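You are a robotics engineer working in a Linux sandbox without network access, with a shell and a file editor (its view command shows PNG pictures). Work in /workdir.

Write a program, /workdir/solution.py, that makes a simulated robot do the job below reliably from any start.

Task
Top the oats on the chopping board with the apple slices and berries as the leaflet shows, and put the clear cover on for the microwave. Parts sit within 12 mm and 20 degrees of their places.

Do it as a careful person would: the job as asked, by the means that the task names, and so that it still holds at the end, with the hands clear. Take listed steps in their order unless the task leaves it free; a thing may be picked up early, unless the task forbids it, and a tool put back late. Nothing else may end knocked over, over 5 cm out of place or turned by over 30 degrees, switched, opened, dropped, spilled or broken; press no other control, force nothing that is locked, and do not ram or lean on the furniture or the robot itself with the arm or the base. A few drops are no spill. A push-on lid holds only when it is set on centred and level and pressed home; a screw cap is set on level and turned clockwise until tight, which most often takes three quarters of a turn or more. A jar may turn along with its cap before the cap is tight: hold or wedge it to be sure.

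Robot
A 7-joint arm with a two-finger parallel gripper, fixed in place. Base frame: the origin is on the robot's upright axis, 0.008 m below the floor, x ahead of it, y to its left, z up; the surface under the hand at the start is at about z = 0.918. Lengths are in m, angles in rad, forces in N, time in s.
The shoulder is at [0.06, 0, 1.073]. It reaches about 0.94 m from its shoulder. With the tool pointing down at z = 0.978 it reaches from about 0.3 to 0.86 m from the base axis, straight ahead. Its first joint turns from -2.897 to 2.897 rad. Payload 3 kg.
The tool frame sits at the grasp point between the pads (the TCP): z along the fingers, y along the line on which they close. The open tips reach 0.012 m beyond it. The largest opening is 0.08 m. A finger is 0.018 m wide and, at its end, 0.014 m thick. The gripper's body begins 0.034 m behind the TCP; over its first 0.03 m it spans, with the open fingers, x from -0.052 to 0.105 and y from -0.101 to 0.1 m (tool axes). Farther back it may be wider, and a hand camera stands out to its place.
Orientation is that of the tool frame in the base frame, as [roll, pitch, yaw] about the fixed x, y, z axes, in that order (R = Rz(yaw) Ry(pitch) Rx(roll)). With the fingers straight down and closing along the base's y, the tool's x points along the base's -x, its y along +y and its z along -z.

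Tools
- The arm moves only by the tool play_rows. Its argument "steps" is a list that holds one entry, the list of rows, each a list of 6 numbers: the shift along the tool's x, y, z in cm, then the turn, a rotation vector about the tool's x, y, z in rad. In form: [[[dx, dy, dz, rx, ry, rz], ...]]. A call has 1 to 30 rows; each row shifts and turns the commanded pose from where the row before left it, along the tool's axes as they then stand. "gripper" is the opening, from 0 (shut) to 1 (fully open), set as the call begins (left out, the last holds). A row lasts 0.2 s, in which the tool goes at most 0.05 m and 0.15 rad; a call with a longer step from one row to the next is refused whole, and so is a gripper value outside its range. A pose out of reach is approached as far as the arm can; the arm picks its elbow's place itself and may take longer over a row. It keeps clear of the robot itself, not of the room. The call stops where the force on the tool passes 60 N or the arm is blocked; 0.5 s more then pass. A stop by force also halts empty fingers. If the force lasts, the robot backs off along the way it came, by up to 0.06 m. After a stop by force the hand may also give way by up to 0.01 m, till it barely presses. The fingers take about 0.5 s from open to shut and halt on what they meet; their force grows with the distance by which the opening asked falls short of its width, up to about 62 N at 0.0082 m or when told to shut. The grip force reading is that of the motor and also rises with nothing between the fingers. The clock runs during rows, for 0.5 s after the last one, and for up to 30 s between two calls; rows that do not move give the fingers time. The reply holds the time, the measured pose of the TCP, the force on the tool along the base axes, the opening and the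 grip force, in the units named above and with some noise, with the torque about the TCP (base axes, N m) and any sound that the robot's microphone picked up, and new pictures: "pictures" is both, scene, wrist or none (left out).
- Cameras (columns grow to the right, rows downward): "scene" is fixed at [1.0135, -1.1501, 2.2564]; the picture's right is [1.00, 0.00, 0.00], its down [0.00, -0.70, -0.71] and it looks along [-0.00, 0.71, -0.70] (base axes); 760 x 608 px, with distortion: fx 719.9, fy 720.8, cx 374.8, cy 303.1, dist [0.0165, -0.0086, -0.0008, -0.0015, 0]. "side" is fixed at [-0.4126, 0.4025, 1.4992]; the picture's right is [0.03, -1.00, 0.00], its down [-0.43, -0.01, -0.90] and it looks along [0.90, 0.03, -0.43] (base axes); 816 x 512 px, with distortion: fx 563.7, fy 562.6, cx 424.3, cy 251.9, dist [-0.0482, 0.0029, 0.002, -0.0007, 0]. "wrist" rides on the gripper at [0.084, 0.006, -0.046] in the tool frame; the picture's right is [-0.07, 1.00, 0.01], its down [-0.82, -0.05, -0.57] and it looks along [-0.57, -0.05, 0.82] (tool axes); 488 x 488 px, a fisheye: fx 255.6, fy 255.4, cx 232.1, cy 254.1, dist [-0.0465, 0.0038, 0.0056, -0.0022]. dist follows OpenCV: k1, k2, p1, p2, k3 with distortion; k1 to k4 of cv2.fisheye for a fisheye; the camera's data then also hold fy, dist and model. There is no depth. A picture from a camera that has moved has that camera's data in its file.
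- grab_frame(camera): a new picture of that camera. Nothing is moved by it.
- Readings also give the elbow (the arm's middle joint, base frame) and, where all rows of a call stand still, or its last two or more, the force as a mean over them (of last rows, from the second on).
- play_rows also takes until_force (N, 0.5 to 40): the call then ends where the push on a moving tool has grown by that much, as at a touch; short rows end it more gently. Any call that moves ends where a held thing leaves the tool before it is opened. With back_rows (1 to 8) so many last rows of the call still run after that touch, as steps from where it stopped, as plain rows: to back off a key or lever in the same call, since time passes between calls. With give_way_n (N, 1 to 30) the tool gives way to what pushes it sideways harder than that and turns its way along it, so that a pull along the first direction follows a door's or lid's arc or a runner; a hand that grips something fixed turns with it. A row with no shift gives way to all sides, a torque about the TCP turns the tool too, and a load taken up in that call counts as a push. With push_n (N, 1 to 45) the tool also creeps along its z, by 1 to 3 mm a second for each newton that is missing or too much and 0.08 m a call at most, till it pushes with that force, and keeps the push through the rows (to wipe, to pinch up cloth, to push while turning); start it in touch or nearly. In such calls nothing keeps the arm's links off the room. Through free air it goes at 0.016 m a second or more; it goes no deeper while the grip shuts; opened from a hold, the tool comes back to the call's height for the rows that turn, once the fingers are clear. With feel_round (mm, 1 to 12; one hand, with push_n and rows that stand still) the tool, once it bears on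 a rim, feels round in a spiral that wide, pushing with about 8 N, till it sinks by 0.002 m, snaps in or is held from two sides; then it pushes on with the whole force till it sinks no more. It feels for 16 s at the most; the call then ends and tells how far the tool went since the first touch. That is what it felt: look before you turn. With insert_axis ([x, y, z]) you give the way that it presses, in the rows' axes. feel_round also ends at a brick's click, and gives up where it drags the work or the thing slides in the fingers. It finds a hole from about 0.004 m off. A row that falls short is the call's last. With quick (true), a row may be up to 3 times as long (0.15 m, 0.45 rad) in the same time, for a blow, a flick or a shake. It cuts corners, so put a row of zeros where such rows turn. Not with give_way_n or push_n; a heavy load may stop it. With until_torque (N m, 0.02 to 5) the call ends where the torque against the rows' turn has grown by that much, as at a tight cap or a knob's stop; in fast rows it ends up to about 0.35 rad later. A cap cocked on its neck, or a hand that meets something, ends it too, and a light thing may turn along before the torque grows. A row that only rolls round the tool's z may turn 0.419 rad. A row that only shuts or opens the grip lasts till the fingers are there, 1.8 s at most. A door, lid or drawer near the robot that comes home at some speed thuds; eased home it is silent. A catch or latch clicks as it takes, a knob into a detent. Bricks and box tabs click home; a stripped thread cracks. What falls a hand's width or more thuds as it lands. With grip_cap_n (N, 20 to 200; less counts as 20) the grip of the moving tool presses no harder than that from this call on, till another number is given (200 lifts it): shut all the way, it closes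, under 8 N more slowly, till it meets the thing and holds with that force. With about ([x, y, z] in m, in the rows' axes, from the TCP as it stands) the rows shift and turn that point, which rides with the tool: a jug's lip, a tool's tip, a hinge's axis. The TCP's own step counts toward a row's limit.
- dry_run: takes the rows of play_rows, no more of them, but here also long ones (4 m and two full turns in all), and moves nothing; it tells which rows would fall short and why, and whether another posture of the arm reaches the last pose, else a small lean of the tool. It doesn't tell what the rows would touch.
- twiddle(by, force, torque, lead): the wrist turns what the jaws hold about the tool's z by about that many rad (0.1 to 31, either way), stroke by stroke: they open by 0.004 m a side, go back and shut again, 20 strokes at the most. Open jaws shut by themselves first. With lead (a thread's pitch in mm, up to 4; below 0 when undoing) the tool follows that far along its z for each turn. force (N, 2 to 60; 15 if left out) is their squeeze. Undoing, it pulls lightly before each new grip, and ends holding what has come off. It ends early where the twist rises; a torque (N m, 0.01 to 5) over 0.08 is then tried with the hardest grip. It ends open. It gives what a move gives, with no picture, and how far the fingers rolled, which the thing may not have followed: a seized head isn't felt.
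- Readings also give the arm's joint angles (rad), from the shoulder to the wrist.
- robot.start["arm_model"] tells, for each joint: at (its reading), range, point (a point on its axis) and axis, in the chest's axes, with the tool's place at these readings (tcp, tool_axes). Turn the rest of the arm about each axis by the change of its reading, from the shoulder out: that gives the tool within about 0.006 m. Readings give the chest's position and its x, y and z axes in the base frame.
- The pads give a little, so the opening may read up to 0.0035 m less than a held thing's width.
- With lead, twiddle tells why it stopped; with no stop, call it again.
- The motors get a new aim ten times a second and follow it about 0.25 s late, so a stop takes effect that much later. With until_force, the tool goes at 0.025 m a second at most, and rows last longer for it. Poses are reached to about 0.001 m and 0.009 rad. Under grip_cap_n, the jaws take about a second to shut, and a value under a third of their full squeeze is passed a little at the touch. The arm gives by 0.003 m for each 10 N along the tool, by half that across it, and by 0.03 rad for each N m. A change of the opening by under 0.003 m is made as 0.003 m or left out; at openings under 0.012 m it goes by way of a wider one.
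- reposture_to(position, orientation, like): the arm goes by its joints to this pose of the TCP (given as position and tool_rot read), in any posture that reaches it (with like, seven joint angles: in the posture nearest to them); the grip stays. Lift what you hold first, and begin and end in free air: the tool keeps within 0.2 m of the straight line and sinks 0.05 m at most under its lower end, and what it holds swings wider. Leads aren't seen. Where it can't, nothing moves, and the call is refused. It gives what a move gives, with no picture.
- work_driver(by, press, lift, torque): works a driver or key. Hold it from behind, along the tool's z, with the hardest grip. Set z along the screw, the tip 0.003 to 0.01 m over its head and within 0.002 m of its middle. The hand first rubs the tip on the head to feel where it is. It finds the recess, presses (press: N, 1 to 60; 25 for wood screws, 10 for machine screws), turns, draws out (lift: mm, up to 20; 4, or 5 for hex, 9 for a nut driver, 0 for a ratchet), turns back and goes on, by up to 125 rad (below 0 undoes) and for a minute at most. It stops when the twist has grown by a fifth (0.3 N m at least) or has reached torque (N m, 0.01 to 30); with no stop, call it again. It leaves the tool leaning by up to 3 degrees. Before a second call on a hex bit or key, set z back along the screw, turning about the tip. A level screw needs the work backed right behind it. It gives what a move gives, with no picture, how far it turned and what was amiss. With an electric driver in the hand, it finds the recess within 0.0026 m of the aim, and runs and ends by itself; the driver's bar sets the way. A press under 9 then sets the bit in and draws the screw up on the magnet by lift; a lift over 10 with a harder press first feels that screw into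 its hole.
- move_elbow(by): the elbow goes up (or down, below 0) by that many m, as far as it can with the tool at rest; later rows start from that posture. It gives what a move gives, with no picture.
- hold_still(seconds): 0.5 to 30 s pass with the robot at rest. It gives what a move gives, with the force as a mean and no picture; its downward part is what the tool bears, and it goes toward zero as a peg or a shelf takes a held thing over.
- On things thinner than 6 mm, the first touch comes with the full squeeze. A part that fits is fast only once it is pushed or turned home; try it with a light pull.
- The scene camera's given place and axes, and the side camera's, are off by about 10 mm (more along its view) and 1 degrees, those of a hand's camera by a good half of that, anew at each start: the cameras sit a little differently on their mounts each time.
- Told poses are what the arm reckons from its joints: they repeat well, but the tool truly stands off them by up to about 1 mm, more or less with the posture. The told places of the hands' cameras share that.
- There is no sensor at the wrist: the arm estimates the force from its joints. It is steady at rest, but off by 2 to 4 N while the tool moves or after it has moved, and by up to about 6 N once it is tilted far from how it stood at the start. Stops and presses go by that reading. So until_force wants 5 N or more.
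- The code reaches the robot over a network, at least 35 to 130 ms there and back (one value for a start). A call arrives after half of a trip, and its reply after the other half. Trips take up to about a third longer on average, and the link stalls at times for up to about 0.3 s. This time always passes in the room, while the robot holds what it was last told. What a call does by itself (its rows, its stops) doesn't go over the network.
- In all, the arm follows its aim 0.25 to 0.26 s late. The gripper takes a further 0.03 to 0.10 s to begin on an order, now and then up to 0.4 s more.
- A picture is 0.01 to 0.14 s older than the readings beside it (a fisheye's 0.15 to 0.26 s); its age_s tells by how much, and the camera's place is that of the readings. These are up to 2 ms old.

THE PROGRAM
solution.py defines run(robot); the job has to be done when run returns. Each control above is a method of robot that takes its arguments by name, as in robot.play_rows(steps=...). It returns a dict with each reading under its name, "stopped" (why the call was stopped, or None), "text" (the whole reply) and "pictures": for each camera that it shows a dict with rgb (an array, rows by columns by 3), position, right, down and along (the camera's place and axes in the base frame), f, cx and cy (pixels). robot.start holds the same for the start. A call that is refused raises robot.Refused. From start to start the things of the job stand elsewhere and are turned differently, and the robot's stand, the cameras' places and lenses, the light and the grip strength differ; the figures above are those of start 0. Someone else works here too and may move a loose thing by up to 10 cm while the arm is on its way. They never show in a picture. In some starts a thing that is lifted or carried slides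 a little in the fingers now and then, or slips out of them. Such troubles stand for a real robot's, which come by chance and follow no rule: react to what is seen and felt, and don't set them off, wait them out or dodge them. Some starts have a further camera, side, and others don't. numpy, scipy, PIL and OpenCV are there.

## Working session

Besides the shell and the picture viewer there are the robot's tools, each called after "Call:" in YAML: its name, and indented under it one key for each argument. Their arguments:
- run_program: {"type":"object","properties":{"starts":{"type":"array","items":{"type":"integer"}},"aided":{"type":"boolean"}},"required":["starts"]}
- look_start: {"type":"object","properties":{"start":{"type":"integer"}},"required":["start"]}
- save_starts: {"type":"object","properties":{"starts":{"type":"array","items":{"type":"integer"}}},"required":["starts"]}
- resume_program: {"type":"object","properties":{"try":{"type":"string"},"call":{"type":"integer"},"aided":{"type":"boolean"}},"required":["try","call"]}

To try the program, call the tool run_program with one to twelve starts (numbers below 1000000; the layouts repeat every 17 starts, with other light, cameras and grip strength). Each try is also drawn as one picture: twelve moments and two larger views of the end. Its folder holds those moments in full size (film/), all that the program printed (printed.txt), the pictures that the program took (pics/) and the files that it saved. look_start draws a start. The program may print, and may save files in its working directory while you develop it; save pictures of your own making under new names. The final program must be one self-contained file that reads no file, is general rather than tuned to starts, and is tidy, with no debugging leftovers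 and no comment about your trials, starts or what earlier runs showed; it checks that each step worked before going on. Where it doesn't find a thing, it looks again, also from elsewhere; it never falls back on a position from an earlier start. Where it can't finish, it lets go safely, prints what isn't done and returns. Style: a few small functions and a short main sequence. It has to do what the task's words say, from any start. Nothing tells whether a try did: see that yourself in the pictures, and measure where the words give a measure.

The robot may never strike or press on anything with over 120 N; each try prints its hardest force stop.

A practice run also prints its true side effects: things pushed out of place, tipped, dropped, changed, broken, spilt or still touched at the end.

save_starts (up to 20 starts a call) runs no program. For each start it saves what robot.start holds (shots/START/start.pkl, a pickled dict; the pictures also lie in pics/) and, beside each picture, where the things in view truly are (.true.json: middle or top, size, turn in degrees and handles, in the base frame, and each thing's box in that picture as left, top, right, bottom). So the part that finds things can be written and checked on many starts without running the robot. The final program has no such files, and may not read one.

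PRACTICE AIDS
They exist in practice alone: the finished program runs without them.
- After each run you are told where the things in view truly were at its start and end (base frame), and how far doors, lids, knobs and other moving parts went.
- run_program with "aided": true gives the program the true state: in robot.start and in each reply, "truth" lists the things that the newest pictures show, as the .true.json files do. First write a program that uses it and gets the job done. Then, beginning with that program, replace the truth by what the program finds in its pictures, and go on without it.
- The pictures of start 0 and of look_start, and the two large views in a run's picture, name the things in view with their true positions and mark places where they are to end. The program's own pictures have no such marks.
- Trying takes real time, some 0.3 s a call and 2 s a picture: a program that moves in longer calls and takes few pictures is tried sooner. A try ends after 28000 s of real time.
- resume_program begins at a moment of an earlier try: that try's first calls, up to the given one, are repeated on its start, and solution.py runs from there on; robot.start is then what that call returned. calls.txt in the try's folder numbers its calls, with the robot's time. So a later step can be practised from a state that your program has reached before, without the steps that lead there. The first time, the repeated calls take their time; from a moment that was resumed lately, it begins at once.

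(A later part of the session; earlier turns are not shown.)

View /workdir/v/w1.png

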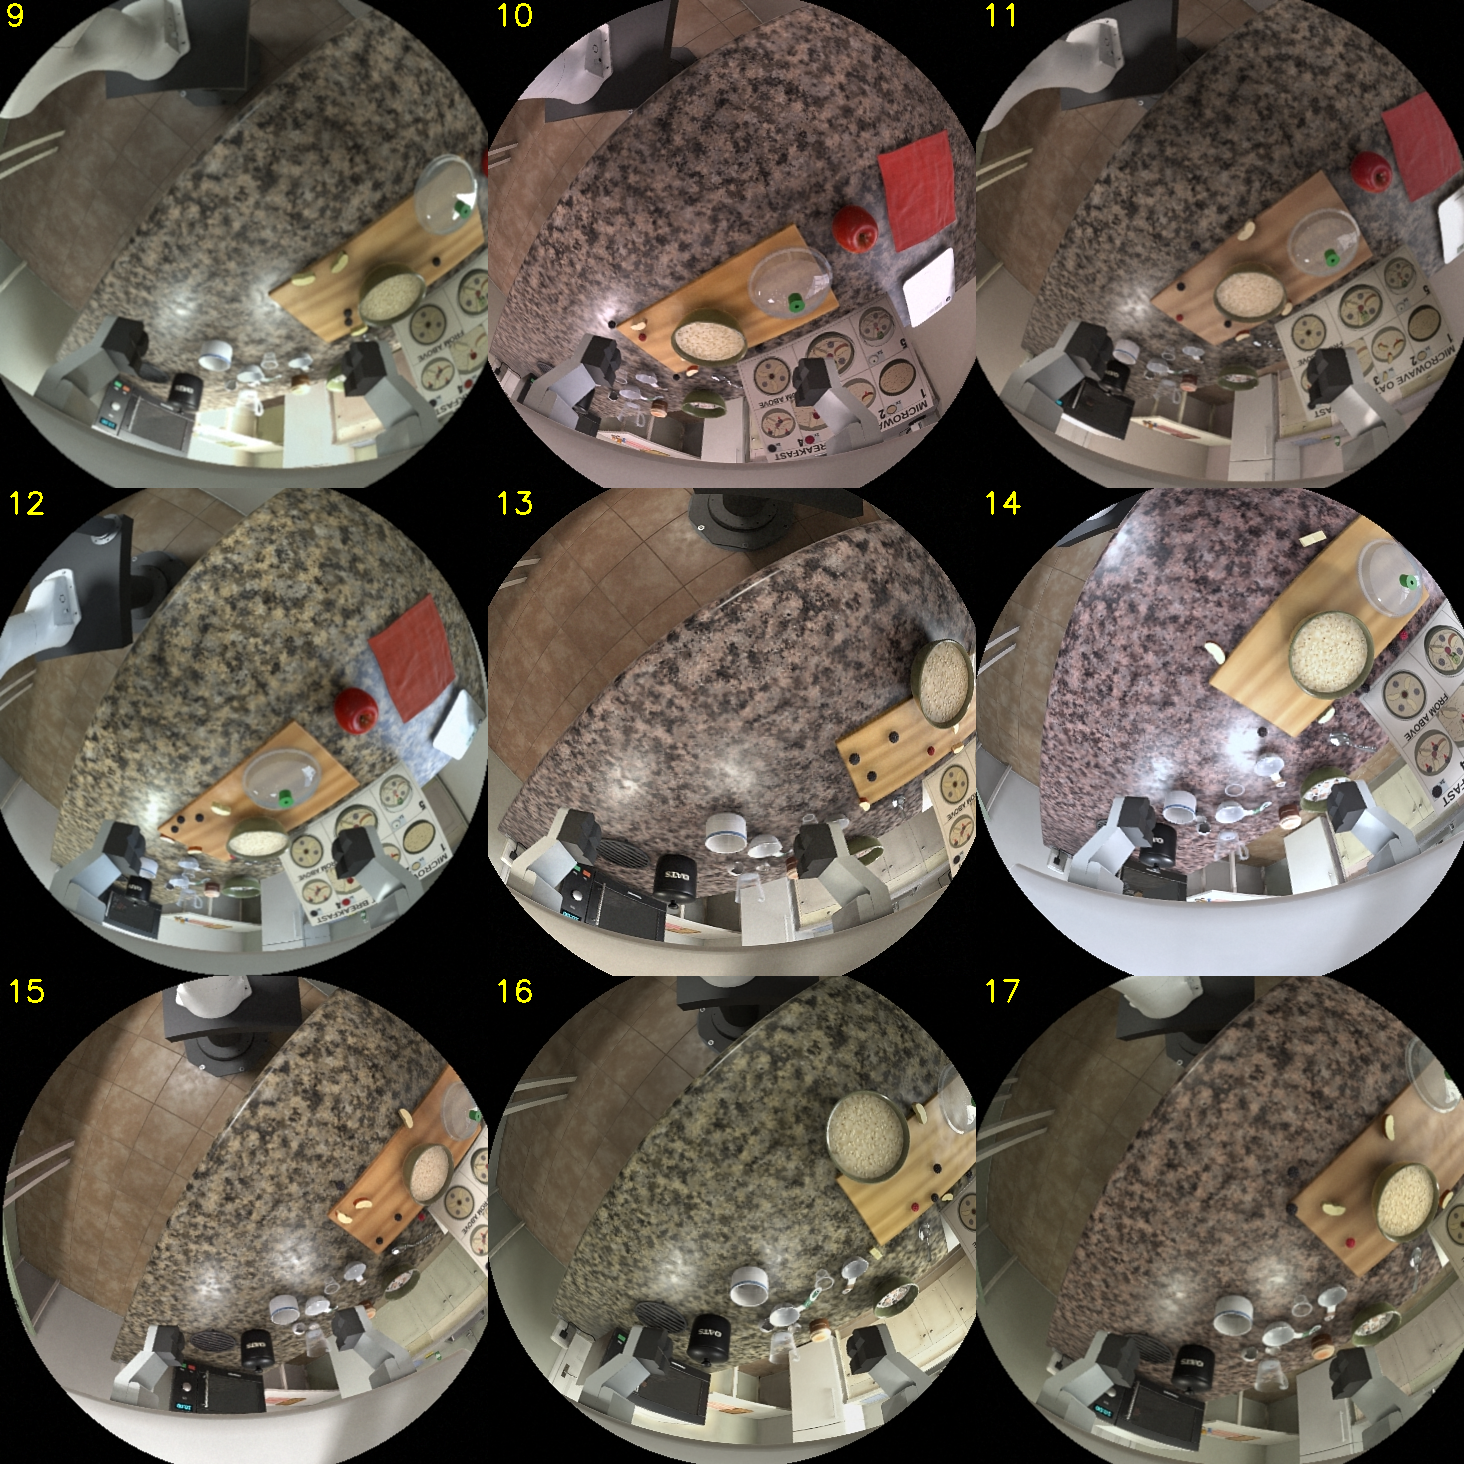

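```bash
cd /workdir; cat > common.py <<'E'
import pickle,json,numpy as np
def load(i):
    d=pickle.load(open(f'/workdir/shots/{i}/start.pkl','rb'))
    T={}
    for c in d['pictures']:
        for t in json.load(open(f'/workdir/shots/{i}/pics/000_{c}.true.json'))['things']:
            T[(t['name'],tuple(t['centre']))]=t
    return d,[T[k] for k in sorted(T)]
E
python3 -c "
from common import *
for i in range(12,20):
    d,T=load(i)
    print('==',i,d['position'],list(d['pictures']))
    for t in T: print('  ',t['name'][:10].ljust(10),t['centre'],t['size'] if t['name'][0] in 'cl' else '',t['yaw'],t['tilt'],t['foot_top_z'])
"
python3 -c "
import cv2,numpy as np
ims=[cv2.resize(cv2.imread(f'shots/{i}/pics/000_side.png'),(816,512)) for i in range(20)]
for i,m in enumerate(ims): cv2.putText(m,str(i),(5,25),0,1,(0,255,255),2)
s=[1,2,5,7,10,14]
cv2.imwrite('v/s0.png',np.vstack([np.hstack([ims[j] for j in s[r*2:r*2+2]]) for r in range(3)]))
"
```

```text
== 12 [0.136, 0.4962, 1.2215] ['scene', 'wrist', 'side']
   apple      [0.217, 0.692, 0.933]  -109.0 0 [0.901, 0.966]
   apple slic [0.476, 0.462, 0.923]  -119.0 0 [0.915, 0.931]
   apple slic [0.653, 0.304, 0.909]  62.0 0 [0.901, 0.917]
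   apple slic [0.685, 0.38, 0.923]  109.0 0 [0.915, 0.931]
   blackberry [0.51, 0.413, 0.926]  -55.0 0 [0.915, 0.937]
   blackberry [0.525, 0.366, 0.926]  -100.0 0 [0.915, 0.937]
   blackberry [0.573, 0.342, 0.926]  20.0 0 [0.915, 0.937]
   microwave  [0.381, 0.586, 0.948]  -81.0 0 [0.915, 0.981]
   oat bowl   [0.55, 0.551, 0.949]  -143.0 0 [0.915, 0.982]
   raspberry  [0.701, 0.493, 0.926]  44.0 0 [0.915, 0.936]
== 13 [0.4531, -0.0655, 1.1989] ['scene', 'wrist', 'side']
   apple slic [0.548, 0.451, 0.925]  51.0 0 [0.917, 0.933]
   apple slic [0.612, 0.521, 0.925]  -71.0 0 [0.917, 0.933]
   apple slic [0.771, 0.275, 0.925]  50.0 0 [0.917, 0.933]
   blackberry [0.586, 0.257, 0.929]  -6.0 0 [0.917, 0.94]
   blackberry [0.636, 0.186, 0.929]  -150.0 0 [0.917, 0.94]
   blackberry [0.682, 0.249, 0.929]  -136.0 0 [0.917, 0.94]
   microwave  [0.372, 0.506, 0.95]  19.0 0 [0.917, 0.983]
   oat bowl   [0.454, 0.306, 0.946]  39.0 14 [0.895, 0.997]
   raspberry  [0.618, 0.399, 0.928]  2.0 0 [0.917, 0.938]
== 14 [0.4378, 0.275, 1.2532] ['scene', 'wrist', 'side']
   apple slic [0.281, 0.422, 0.909]  121.0 90 [0.899, 0.92]
   apple slic [0.485, 0.26, 0.908]  33.0 0 [0.9, 0.916]
   apple slic [0.63, 0.479, 0.908]  -38.0 0 [0.9, 0.916]
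   blackberry [0.468, 0.614, 0.911]  60.0 0 [0.9, 0.922]
   blackberry [0.564, 0.56, 0.911]  -101.0 129 [0.893, 0.929]
   blackberry [0.663, 0.341, 0.911]  -77.0 0 [0.9, 0.922]
   chopping b [0.436, 0.474, 0.907] [0.465, 0.223, 0.013] -40.0 0 [0.9, 0.913]
   microwave  [0.321, 0.58, 0.946]  180.0 0 [0.913, 0.979]
   oat bowl   [0.474, 0.44, 0.947]  -32.0 0 [0.913, 0.981]
   raspberry  [0.434, 0.637, 0.911]  -11.0 0 [0.9, 0.921]
== 15 [0.453, 0.0408, 1.2888] ['scene', 'wrist', 'side']
   apple slic [0.382, 0.396, 0.929]  26.0 27 [0.911, 0.947]
   apple slic [0.584, 0.302, 0.934]  92.0 0 [0.926, 0.942]
   apple slic [0.619, 0.256, 0.934]  -121.0 0 [0.926, 0.942]
   blackberry [0.545, 0.245, 0.922]  2.0 129 [0.904, 0.94]
   blackberry [0.632, 0.423, 0.937]  -135.0 0 [0.926, 0.948]
   blackberry [0.702, 0.381, 0.937]  -7.0 0 [0.926, 0.948]
   microwave  [0.335, 0.588, 0.959]  2.0 0 [0.926, 0.992]
   oat bowl   [0.494, 0.453, 0.96]  -39.0 0 [0.926, 0.993]
   raspberry  [0.65, 0.534, 0.922]  -89.0 129 [0.904, 0.939]
== 16 [0.4995, 0.0482, 1.2746] ['scene', 'wrist', 'side']
   apple slic [0.417, 0.363, 0.928]  38.0 0 [0.92, 0.936]
   apple slic [0.597, 0.52, 0.914]  94.0 0 [0.906, 0.922]
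   apple slic [0.751, 0.334, 0.915]  -130.0 90 [0.904, 0.926]
   blackberry [0.526, 0.44, 0.932]  28.0 0 [0.92, 0.943]
   blackberry [0.532, 0.592, 0.917]  122.0 0 [0.906, 0.928]
   blackberry [0.596, 0.458, 0.932]  -81.0 0 [0.92, 0.943]
   microwave  [0.358, 0.496, 0.953]  -83.0 0 [0.92, 0.986]
   oat bowl   [0.476, 0.229, 0.946]  -153.0 11 [0.896, 0.996]
   raspberry  [0.62, 0.401, 0.931]  -82.0 0 [0.92, 0.941]
== 17 [0.4404, 0.2037, 1.2942] ['scene', 'wrist', 'side']
   apple slic [0.37, 0.444, 0.941]  -168.0 0 [0.933, 0.949]
   apple slic [0.482, 0.647, 0.941]  151.0 0 [0.933, 0.949]
   apple slic [0.532, 0.359, 0.941]  -96.0 0 [0.933, 0.949]
   blackberry [0.476, 0.283, 0.929]  69.0 180 [0.918, 0.941]
   blackberry [0.537, 0.284, 0.944]  176.0 0 [0.933, 0.955]
   blackberry [0.581, 0.562, 0.944]  -32.0 0 [0.933, 0.955]
   microwave  [0.228, 0.563, 0.966]  60.0 0 [0.933, 0.999]
   oat bowl   [0.487, 0.49, 0.967]  -59.0 0 [0.933, 1.0]
   raspberry  [0.6, 0.413, 0.944]  -128.0 0 [0.933, 0.954]
== 18 [0.489, 0.0606, 1.2577] ['scene', 'wrist', 'side']
   apple slic [0.507, 0.271, 0.924]  -127.0 0 [0.916, 0.932]
   apple slic [0.625, 0.316, 0.924]  115.0 0 [0.916, 0.932]
   apple slic [0.64, 0.166, 0.924]  -111.0 0 [0.916, 0.932]
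   blackberry [0.684, 0.137, 0.912]  -104.0 129 [0.893, 0.931]
   blackberry [0.755, 0.287, 0.927]  -112.0 0 [0.916, 0.938]
   blackberry [0.775, 0.331, 0.927]  -97.0 0 [0.916, 0.938]
   microwave  [0.419, 0.505, 0.949]  52.0 0 [0.916, 0.982]
   oat bowl   [0.54, 0.387, 0.95]  -39.0 0 [0.916, 0.983]
   raspberry  [0.437, 0.31, 0.927]  46.0 0 [0.916, 0.937]
== 19 [0.4509, 0.2108, 1.2692] ['scene', 'wrist', 'side']
   apple slic [0.452, 0.368, 0.927]  109.0 0 [0.919, 0.935]
   apple slic [0.523, 0.341, 0.94]  -23.0 0 [0.932, 0.948]
   apple slic [0.806, 0.36, 0.94]  42.0 0 [0.932, 0.948]
   blackberry [0.615, 0.213, 0.93]  140.0 51 [0.915, 0.945]
   blackberry [0.769, 0.418, 0.944]  -177.0 0 [0.932, 0.955]
   blackberry [0.772, 0.264, 0.944]  -1.0 0 [0.932, 0.955]
   chopping b [0.593, 0.431, 0.926] [0.504, 0.235, 0.013] -42.0 0 [0.919, 0.932]
   microwave  [0.446, 0.545, 0.965]  151.0 0 [0.932, 0.998]
   oat bowl   [0.612, 0.434, 0.966]  -36.0 0 [0.932, 1.0]
   raspberry  [0.678, 0.232, 0.943]  -109.0 0 [0.932, 0.953]
```

View /workdir/v/s0.png

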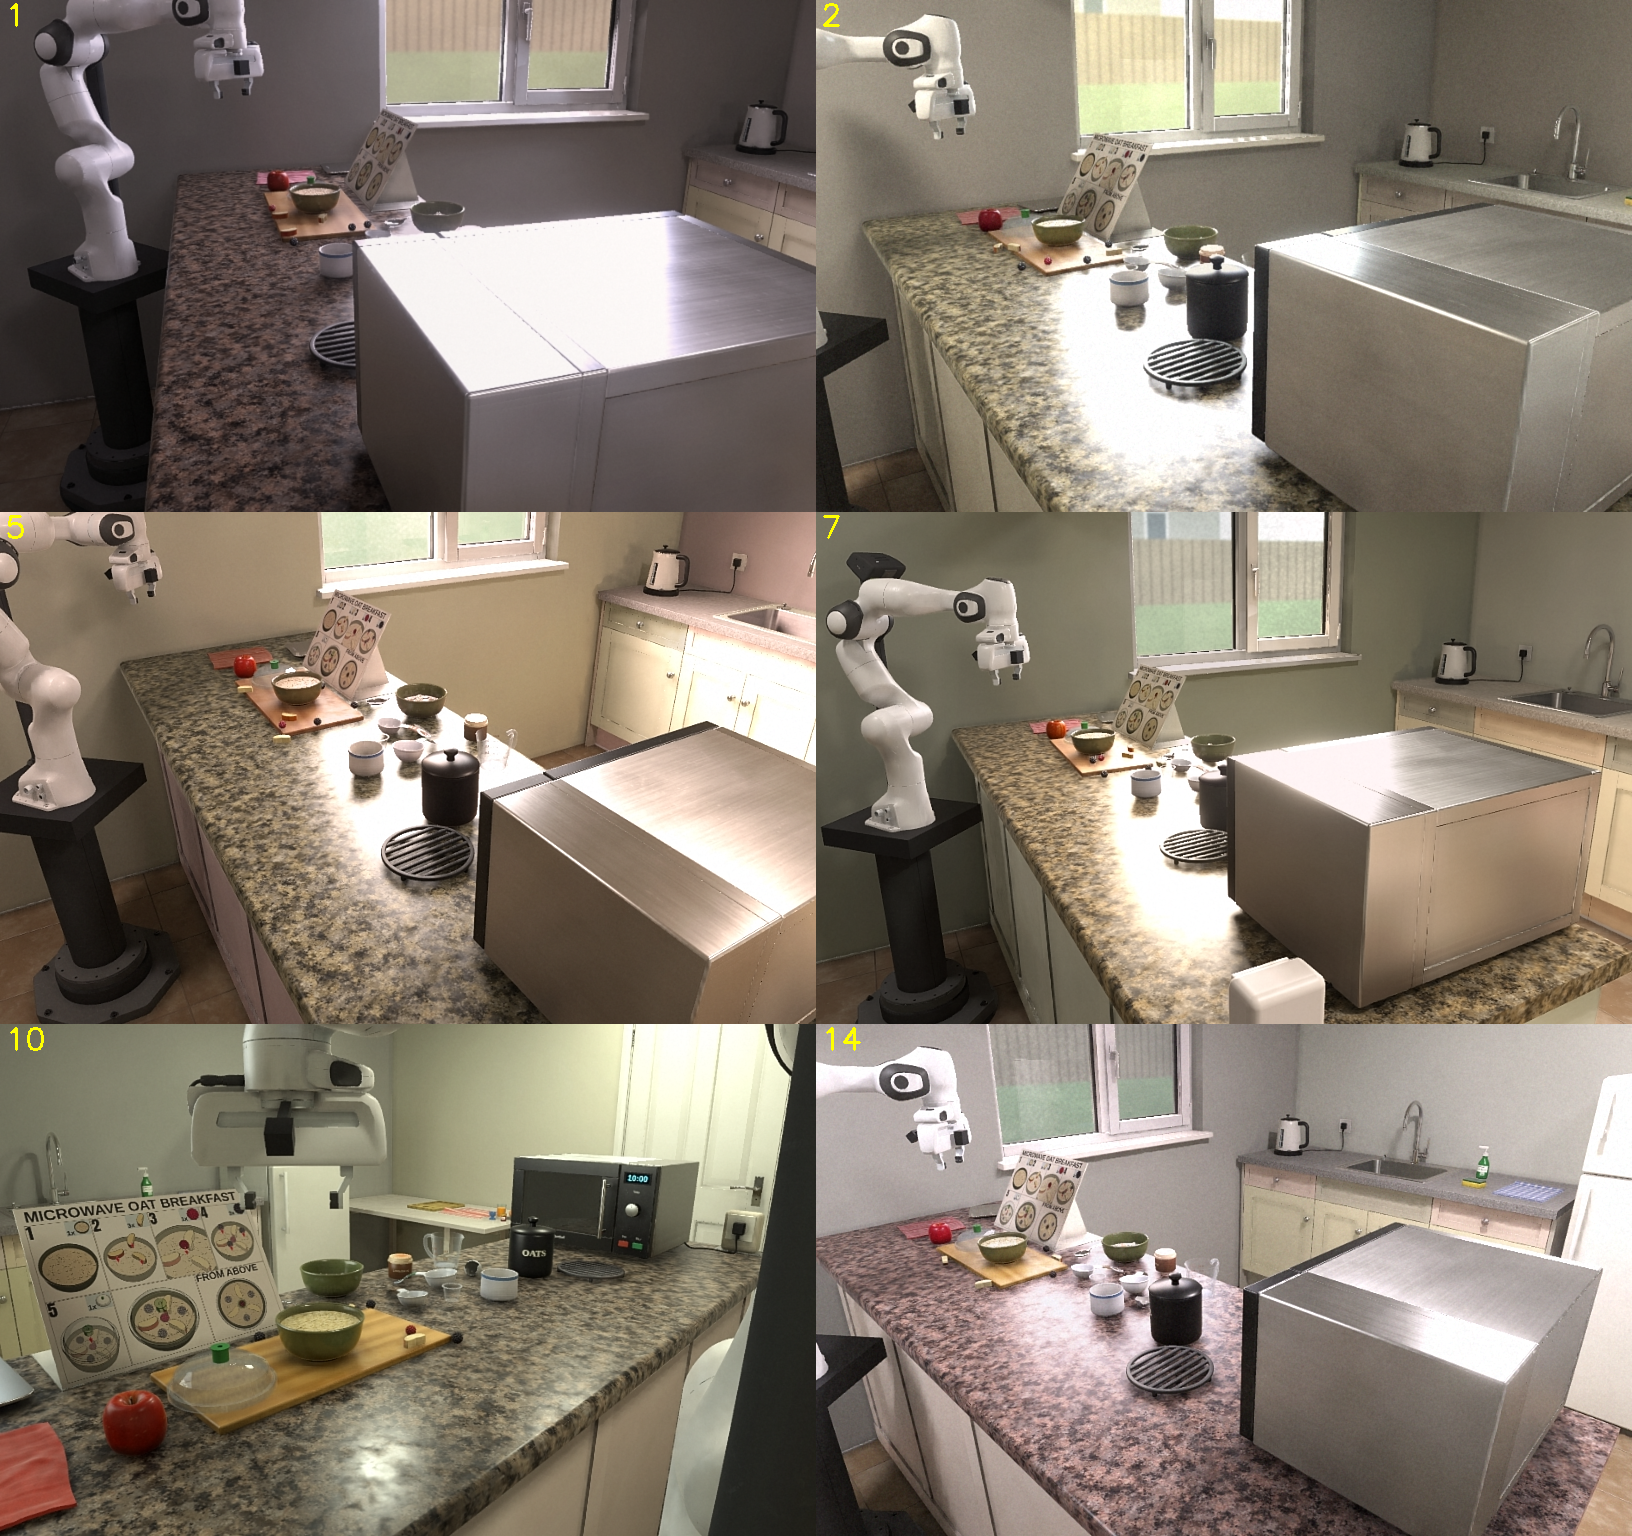

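Call:
look_start:
  start: 14

```text
time: 0.0
position: [0.4378, 0.275, 1.2532]
tool_rot: [-3.141, 0.0, -3.142]
force: [0.0, 0.0, 0.0]
wrist_torque: [0.0, 0.0, 0.0]
grip_width: 0.0799
grasp_force: 0.0
joint angles: [0.585, -0.283, 0.038, 1.911, 0.01, 1.513, 0.621]
elbow: [0.051, -0.002, 1.3989]
chest position: [-0.0002, -0.0, 1.0729]
chest axes: [[1.0, 0.0, 0.0], [0.0, 1.0, 0.0], [0.0, 0.0, 1.0]]
pictures: runs/002_start14/pics/000_scene.png, runs/002_start14/pics/000_wrist.png, runs/002_start14/pics/000_side.png
```

```bash
cd /workdir; ls runs runs/*; python3 -c "
import cv2,numpy as np
m=cv2.imread('runs/002_start14/pics/000_wrist.png')
cv2.imwrite('v/a.png',cv2.resize(m,None,fx=2.2,fy=2.2,interpolation=cv2.INTER_CUBIC))
"
```

```text
runs:
002_start14

runs/002_start14:
pics
```

View /workdir/v/a.png

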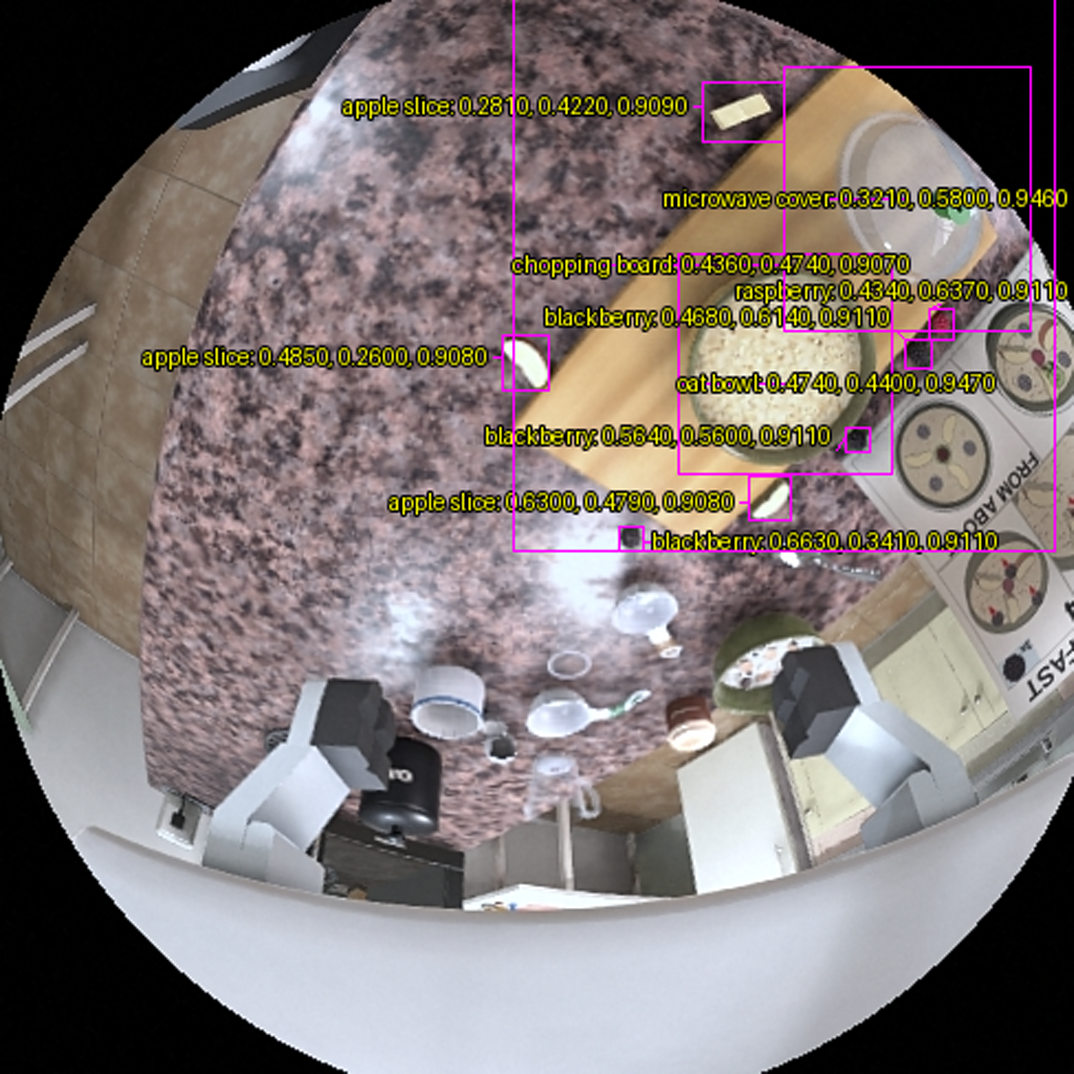

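```bash
cd /workdir; mkdir -p exp; cat > exp/base.py <<'E'
import pickle, time
import numpy as np, cv2
from scipy.spatial.transform import Rotation as Rot

def tool_axes(cam_dir, pitch=0.0, roll=0.0):
    """cam_dir: heading of tool x. pitch>0 raises the camera side."""
    c, s = np.cos(cam_dir), np.sin(cam_dir)
    R = np.array([[c, s, 0], [s, -c, 0], [0, 0, -1.0]])
    return R @ Rot.from_euler('YX', [pitch, roll]).as_matrix()

class Arm:
    def __init__(s, robot):
        s.r = robot; s.last = robot.start; s.log = []
    @property
    def p(s): return np.array(s.last['position'])
    @property
    def R(s): return Rot.from_euler('xyz', s.last['tool_rot']).as_matrix()
    def move(s, p, R=None, step=0.045, **kw):
        p = np.array(p, float); R = s.R if R is None else R
        p0, R0 = s.p, s.R
        h = lambda M: np.arctan2(M[1, 0] + M[0, 1], M[0, 0] - M[1, 1])
        az = lambda q: np.arctan2(q[1], q[0] - 0.06)
        wrap = lambda a, lo: (a - lo) % (2 * np.pi) + lo
        h0 = wrap(h(R0), az(p0) + np.pi - 2.356); h1 = wrap(h(R), az(p) + np.pi - 2.356)
        t0 = Rot.from_matrix(R0 @ tool_axes(h0).T).as_rotvec(); t1 = Rot.from_matrix(R @ tool_axes(h1).T).as_rotvec()
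        n = int(max(np.linalg.norm(p - p0) / step, (abs(h1 - h0) + np.linalg.norm(t1 - t0)) / 0.14)) + 1
        P = [(p0 + (p - p0) * u, Rot.from_rotvec(t0 + (t1 - t0) * u).as_matrix() @ tool_axes(h0 + (h1 - h0) * u)) for u in np.linspace(0, 1, n + 1)[1:]]
        while P:
            part, P = P[:30], P[30:]
            rows = []; a, A = s.p, s.R
            for b, B in part:
                rows.append([*(100 * A.T @ (b - a)), *Rot.from_matrix(A.T @ B).as_rotvec()]); a, A = b, B
            s.last = s.r.play_rows(steps=[[[float(v) for v in r] for r in rows]], **kw)
            if s.last['stopped']: print('stopped', s.last['stopped']); break
        e = s.p - p
        print('move', p.round(4), 'err', (e * 1000).round(1), round(np.degrees(Rot.from_matrix(s.R.T @ R).magnitude()), 2), 't', s.last['time'], 'F', s.last['force'], 'w', s.last['grip_width'], s.last['grasp_force'])
        return s.last
    def grip(s, w, n=1, **kw):
        s.last = s.r.play_rows(steps=[[[0] * 6] * n], gripper=float(np.clip(w / 0.08, 0, 1)), **kw)
        print('grip', w, '->', s.last['grip_width'], s.last['grasp_force'], s.last['force'], s.last['stopped'], s.last['time'])
        return s.last
    def shot(s, tag, cam='wrist'):
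        r = s.r.grab_frame(camera=cam)
        s.log.append(dict(tag=tag, pic=r['pictures'][cam], p=s.p, R=s.R, w=s.last['grip_width'], truth=r.get('truth'), q=s.last.get('joint angles')))
        return r
    def save(s):
        pickle.dump(s.log, open('log.pkl', 'wb'))
E
cat > exp/e1.py <<'E'

def run(robot):
    a = Arm(robot)
    T = robot.start['truth']; print(T)
    T = T['things'] if isinstance(T, dict) else T
    get = lambda n: [t for t in T if t['name'] == n]
    bowl = np.array(get('oat bowl')[0]['centre'])
    d = np.radians(47); u = np.array([np.cos(d), np.sin(d), 0]); v = np.array([np.sin(d), -np.cos(d), 0])
    L = np.array([0.516, 0.738, 0])
    Z = np.array([0, 0, 1.0])
    for k, (off, z) in enumerate([(0.13, 1.01), (0.0, 1.01), (0.13, 1.05), (0, 1.1), (-0.05, 1.09), (0.12, 1.1)]):
        back = [0.13, 0.13, 0.15, 0.17, 0.10, 0.10][k]
        if k == 0: a.move(L - back * u + off * v + Z * 1.15, tool_axes(d + np.pi, 0))
        a.move(L - back * u + off * v + Z * z, tool_axes(d + np.pi, -0.2 if k > 1 else 0))
        r = a.shot('leaf')
    print(r['text']); print(r.keys())
    a.move(a.p + [0, 0, 0.05])
    for t in T:
        if t['name'] in ('chopping board', 'leaflet', 'apple'): continue
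        c = np.array(t['centre'])
        h = np.arctan2(c[1], c[0]) + np.pi
        R = tool_axes(h)
        a.move([*(c - 0.04 * R[:, 0])[:2], 1.03 if t['size'][0] < 0.1 else 1.06], R); a.shot(t['name'])
    a.move([0.45, 0.1, 1.1], tool_axes(np.pi)); a.shot('hand', 'side'); a.shot('hand', 'scene')
    print(a.last['text'])
    a.save()
E
cat exp/base.py exp/e1.py > solution.py
```

```text
(no output)
```

Call:
run_program:
  starts: [6]
  aided: true

```text
start 6: the program ran to its end; ended at 37 s after 35 calls; force stops 0; side effects: none; picture: runs/003_start6/film.png
truly, at the start (base frame, m): oat bowl middle [0.489, 0.421, 0.956], turned -37.0 degrees; apple slice middle [0.61, 0.264, 0.931], turned 77.0 degrees; blackberry middle [0.541, 0.189, 0.92], turned -41.0 degrees; apple slice middle [0.686, 0.426, 0.918], turned -65.0 degrees; blackberry middle [0.378, 0.363, 0.921], turned 115.0 degrees; apple slice middle [0.533, 0.528, 0.931], turned -67.0 degrees; blackberry middle [0.335, 0.399, 0.921], turned -137.0 degrees; raspberry middle [0.75, 0.325, 0.92], turned 30.0 degrees; microwave cover middle [0.361, 0.541, 0.956], turned -35.0 degrees; chopping board middle [0.474, 0.445, 0.916], turned -43.0 degrees; apple middle [0.207, 0.616, 0.942], turned -124.0 degrees; leaflet middle [0.516, 0.738, 1.035], turned -43.0 degrees
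truly, at the end (base frame, m): oat bowl middle [0.489, 0.421, 0.956], turned -37.0 degrees; apple slice middle [0.61, 0.264, 0.931], turned 77.0 degrees; blackberry middle [0.541, 0.189, 0.92], turned -41.0 degrees; apple slice middle [0.686, 0.426, 0.918], turned -65.0 degrees; blackberry middle [0.378, 0.363, 0.921], turned 115.0 degrees; apple slice middle [0.533, 0.528, 0.931], turned -67.0 degrees; blackberry middle [0.335, 0.399, 0.921], turned -137.0 degrees; raspberry middle [0.75, 0.325, 0.92], turned 30.0 degrees; microwave cover middle [0.361, 0.541, 0.956], turned -35.0 degrees; chopping board middle [0.474, 0.445, 0.916], turned -43.0 degrees; blue-rimmed ramekin middle [0.855, 0.055, 0.941], turned -102.0 degrees; small plastic cup middle [0.839, 0.224, 0.928], turned -153.0 degrees; quarter-cup measure middle [0.836, 0.302, 0.921], turned 11.0 degrees
'size': [0.496, 0.223, 0.013], 'yaw': -43.0, 'tilt': 0, 'foot_top_z': [0.91, 0.923]}, {'name': 'apple', 'centre': [0.207, 0.616, 0.942], 'size': [0.075, 0.075, 0.065], 'yaw': -124.0, 'tilt': 0, 'foot_top_z': [0.91, 0.975]}, {'name': 'leaflet', 'centre': [0.516, 0.738, 1.035], 'size': [0.398, 0.183, 0.252], 'yaw': -43.0, 'tilt': 0, 'foot_top_z': [0.91, 1.161]}]
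move [0.5224 0.5543 1.15  ] err [-0.2 -0.4  1. ] 0.12 t 2.5 F [0.4, 0.1, -1.4] w 0.08 0.0
move [0.5224 0.5543 1.01  ] err [-0.  0.  0.] 0.25 t 4.1 F [-0.1, 1.2, -0.4] w 0.08 0.1
move [0.4273 0.6429 1.01  ] err [0.5 0.2 0.2] 0.15 t 5.3 F [-0.3, 1.1, 0.2] w 0.08 0.1
move [0.5088 0.5396 1.05  ] err [-0.4  1.  -0.1] 0.41 t 7.4 F [-0.6, 2.0, -0.7] w 0.08 0.0
move [0.4001 0.6137 1.1   ] err [ 0.  -0.5 -0.2] 0.45 t 8.8 F [1.1, 0.4, 0.0] w 0.08 0.0
move [0.4112 0.699  1.09  ] err [0.6 0.  1. ] 0.22 t 10.5 F [0.8, 0.7, 0.6] w 0.08 0.1
move [0.5356 0.583  1.1   ] err [-1.3  0.8 -1.4] 0.27 t 12.7 F [-0.1, 0.8, -1.6] w 0.08 0.0
taken
dict_keys(['stopped', 'text', 'taken', 'truth', 'pictures'])
move [0.5343 0.5838 1.1486] err [ 1.5 -0.3  0.9] 0.19 t 14.4 F [0.9, 0.7, -1.1] w 0.08 0.1
move [0.5193 0.4471 1.06  ] err [-1.  -0.6 -0.8] 0.39 t 15.8 F [-0.3, 0.5, -0.1] w 0.08 0.1
move [0.6467 0.2799 1.03  ] err [ 0.6 -0.4  1.3] 0.43 t 17.3 F [-1.4, 1.0, 0.3] w 0.08 0.1
move [0.5788 0.2022 1.03  ] err [-0.4  0.1 -0.7] 0.44 t 18.5 F [0.9, 1.1, 0.3] w 0.08 0.0
move [0.72   0.4471 1.03  ] err [-5. -8. -1.] 0.47 t 21.0 F [0.5, 0.4, 0.0] w 0.08 0.0
move [0.4069 0.3907 1.03  ] err [-0.4 -1.1  0.9] 0.29 t 23.6 F [-0.3, 0.9, 0.3] w 0.08 0.0
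move [0.5614 0.5562 1.03  ] err [-0.2  0.6  0.1] 0.41 t 25.4 F [-0.5, 0.6, -0.1] w 0.08 0.0
move [0.3607 0.4296 1.03  ] err [-0.1 -0.1 -1.5] 0.62 t 27.3 F [0.1, 1.7, 0.4] w 0.08 0.1
move [0.7867 0.3409 1.03  ] err [-18.9   5.2  -1.8] 1.39 t 30.4 F [0.0, 1.4, -0.3] w 0.08 0.0
move [0.3832 0.5743 1.06  ] err [ 0.1 -0.2  0.8] 0.25 t 34.1 F [0.7, -0.2, 0.2] w 0.08 0.0
move [0.45 0.1  1.1 ] err [-0.1 -1.2 -2.1] 0.5 t 37.0 F [0.3, 2.5, -0.6] w 0.08 0.0
time: 37.0
position: [0.4499, 0.0988, 1.0979]
tool_rot: [3.134, 0.004, -3.14]
force: [0.3, 2.5, -0.6]
wrist_torque: [-0.3, -0.05, -0.07]
grip_width: 0.08
grasp_force: 0.0
joint angles: [0.429, -0.478, -0.166, 2.478, -0.079, 1.133, 0.314]
elbow: [-0.0008, -0.0432, 1.391]
joints allow a turn about the tool's z of: [1.92, -4.887]
chest position: [-0.0, -0.0001, 1.073]
chest axes: [[1.0, -0.0001, -0.0001], [0.0001, 1.0, -0.0001], [0.0001, 0.0001, 1.0]]
```

```bash
cd /workdir; ls runs/003_start6 runs/003_start6/pics | head -60; cat >> common.py <<'E'
import cv2
def mont(ims,name,cols=3,scale=1,labels=None):
    ims=[cv2.resize(m,None,fx=scale,fy=scale,interpolation=cv2.INTER_CUBIC if scale>1 else cv2.INTER_AREA) if scale!=1 else m.copy() for m in ims]
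    ims=[np.ascontiguousarray(m if m.ndim==3 else np.dstack([m]*3)) for m in ims]
    if labels is not None:
        for m,l in zip(ims,labels): cv2.putText(m,str(l),(3,14),0,.5,(0,255,255),1)
    H=max(m.shape[0] for m in ims);W=max(m.shape[1] for m in ims)
    ims=[np.pad(m,((0,H-m.shape[0]),(0,W-m.shape[1]),(0,0))) for m in ims]
    while len(ims)%cols: ims.append(ims[0]*0)
    cv2.imwrite(f'/workdir/v/{name}.png',np.vstack([np.hstack(ims[i:i+cols]) for i in range(0,len(ims),cols)])[...,::-1])
E
python3 -c "
from common import *
L=pickle.load(open('runs/003_start6/log.pkl','rb'))
mont([l['pic']['rgb'] for l in L[:6]],'a')
mont([l['pic']['rgb'] for l in L[6:15]],'b')
"
```

```text
runs/003_start6:
calls.txt
film
film.png
log.pkl
pics
printed.txt
solution.py

runs/003_start6/pics:
000_scene.json
000_scene.png
000_side.json
000_side.png
000_wrist.json
000_wrist.png
003_wrist.json
003_wrist.png
006_wrist.json
006_wrist.png
008_wrist.json
008_wrist.png
010_wrist.json
010_wrist.png
013_wrist.json
013_wrist.png
015_wrist.json
015_wrist.png
019_wrist.json
019_wrist.png
021_wrist.json
021_wrist.png
023_wrist.json
023_wrist.png
026_wrist.json
026_wrist.png
028_wrist.json
028_wrist.png
030_wrist.json
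030_wrist.png
033_wrist.json
033_wrist.png
035_wrist.json
035_wrist.png
038_wrist.json
038_wrist.png
040_side.json
040_side.png
041_scene.json
041_scene.png
```

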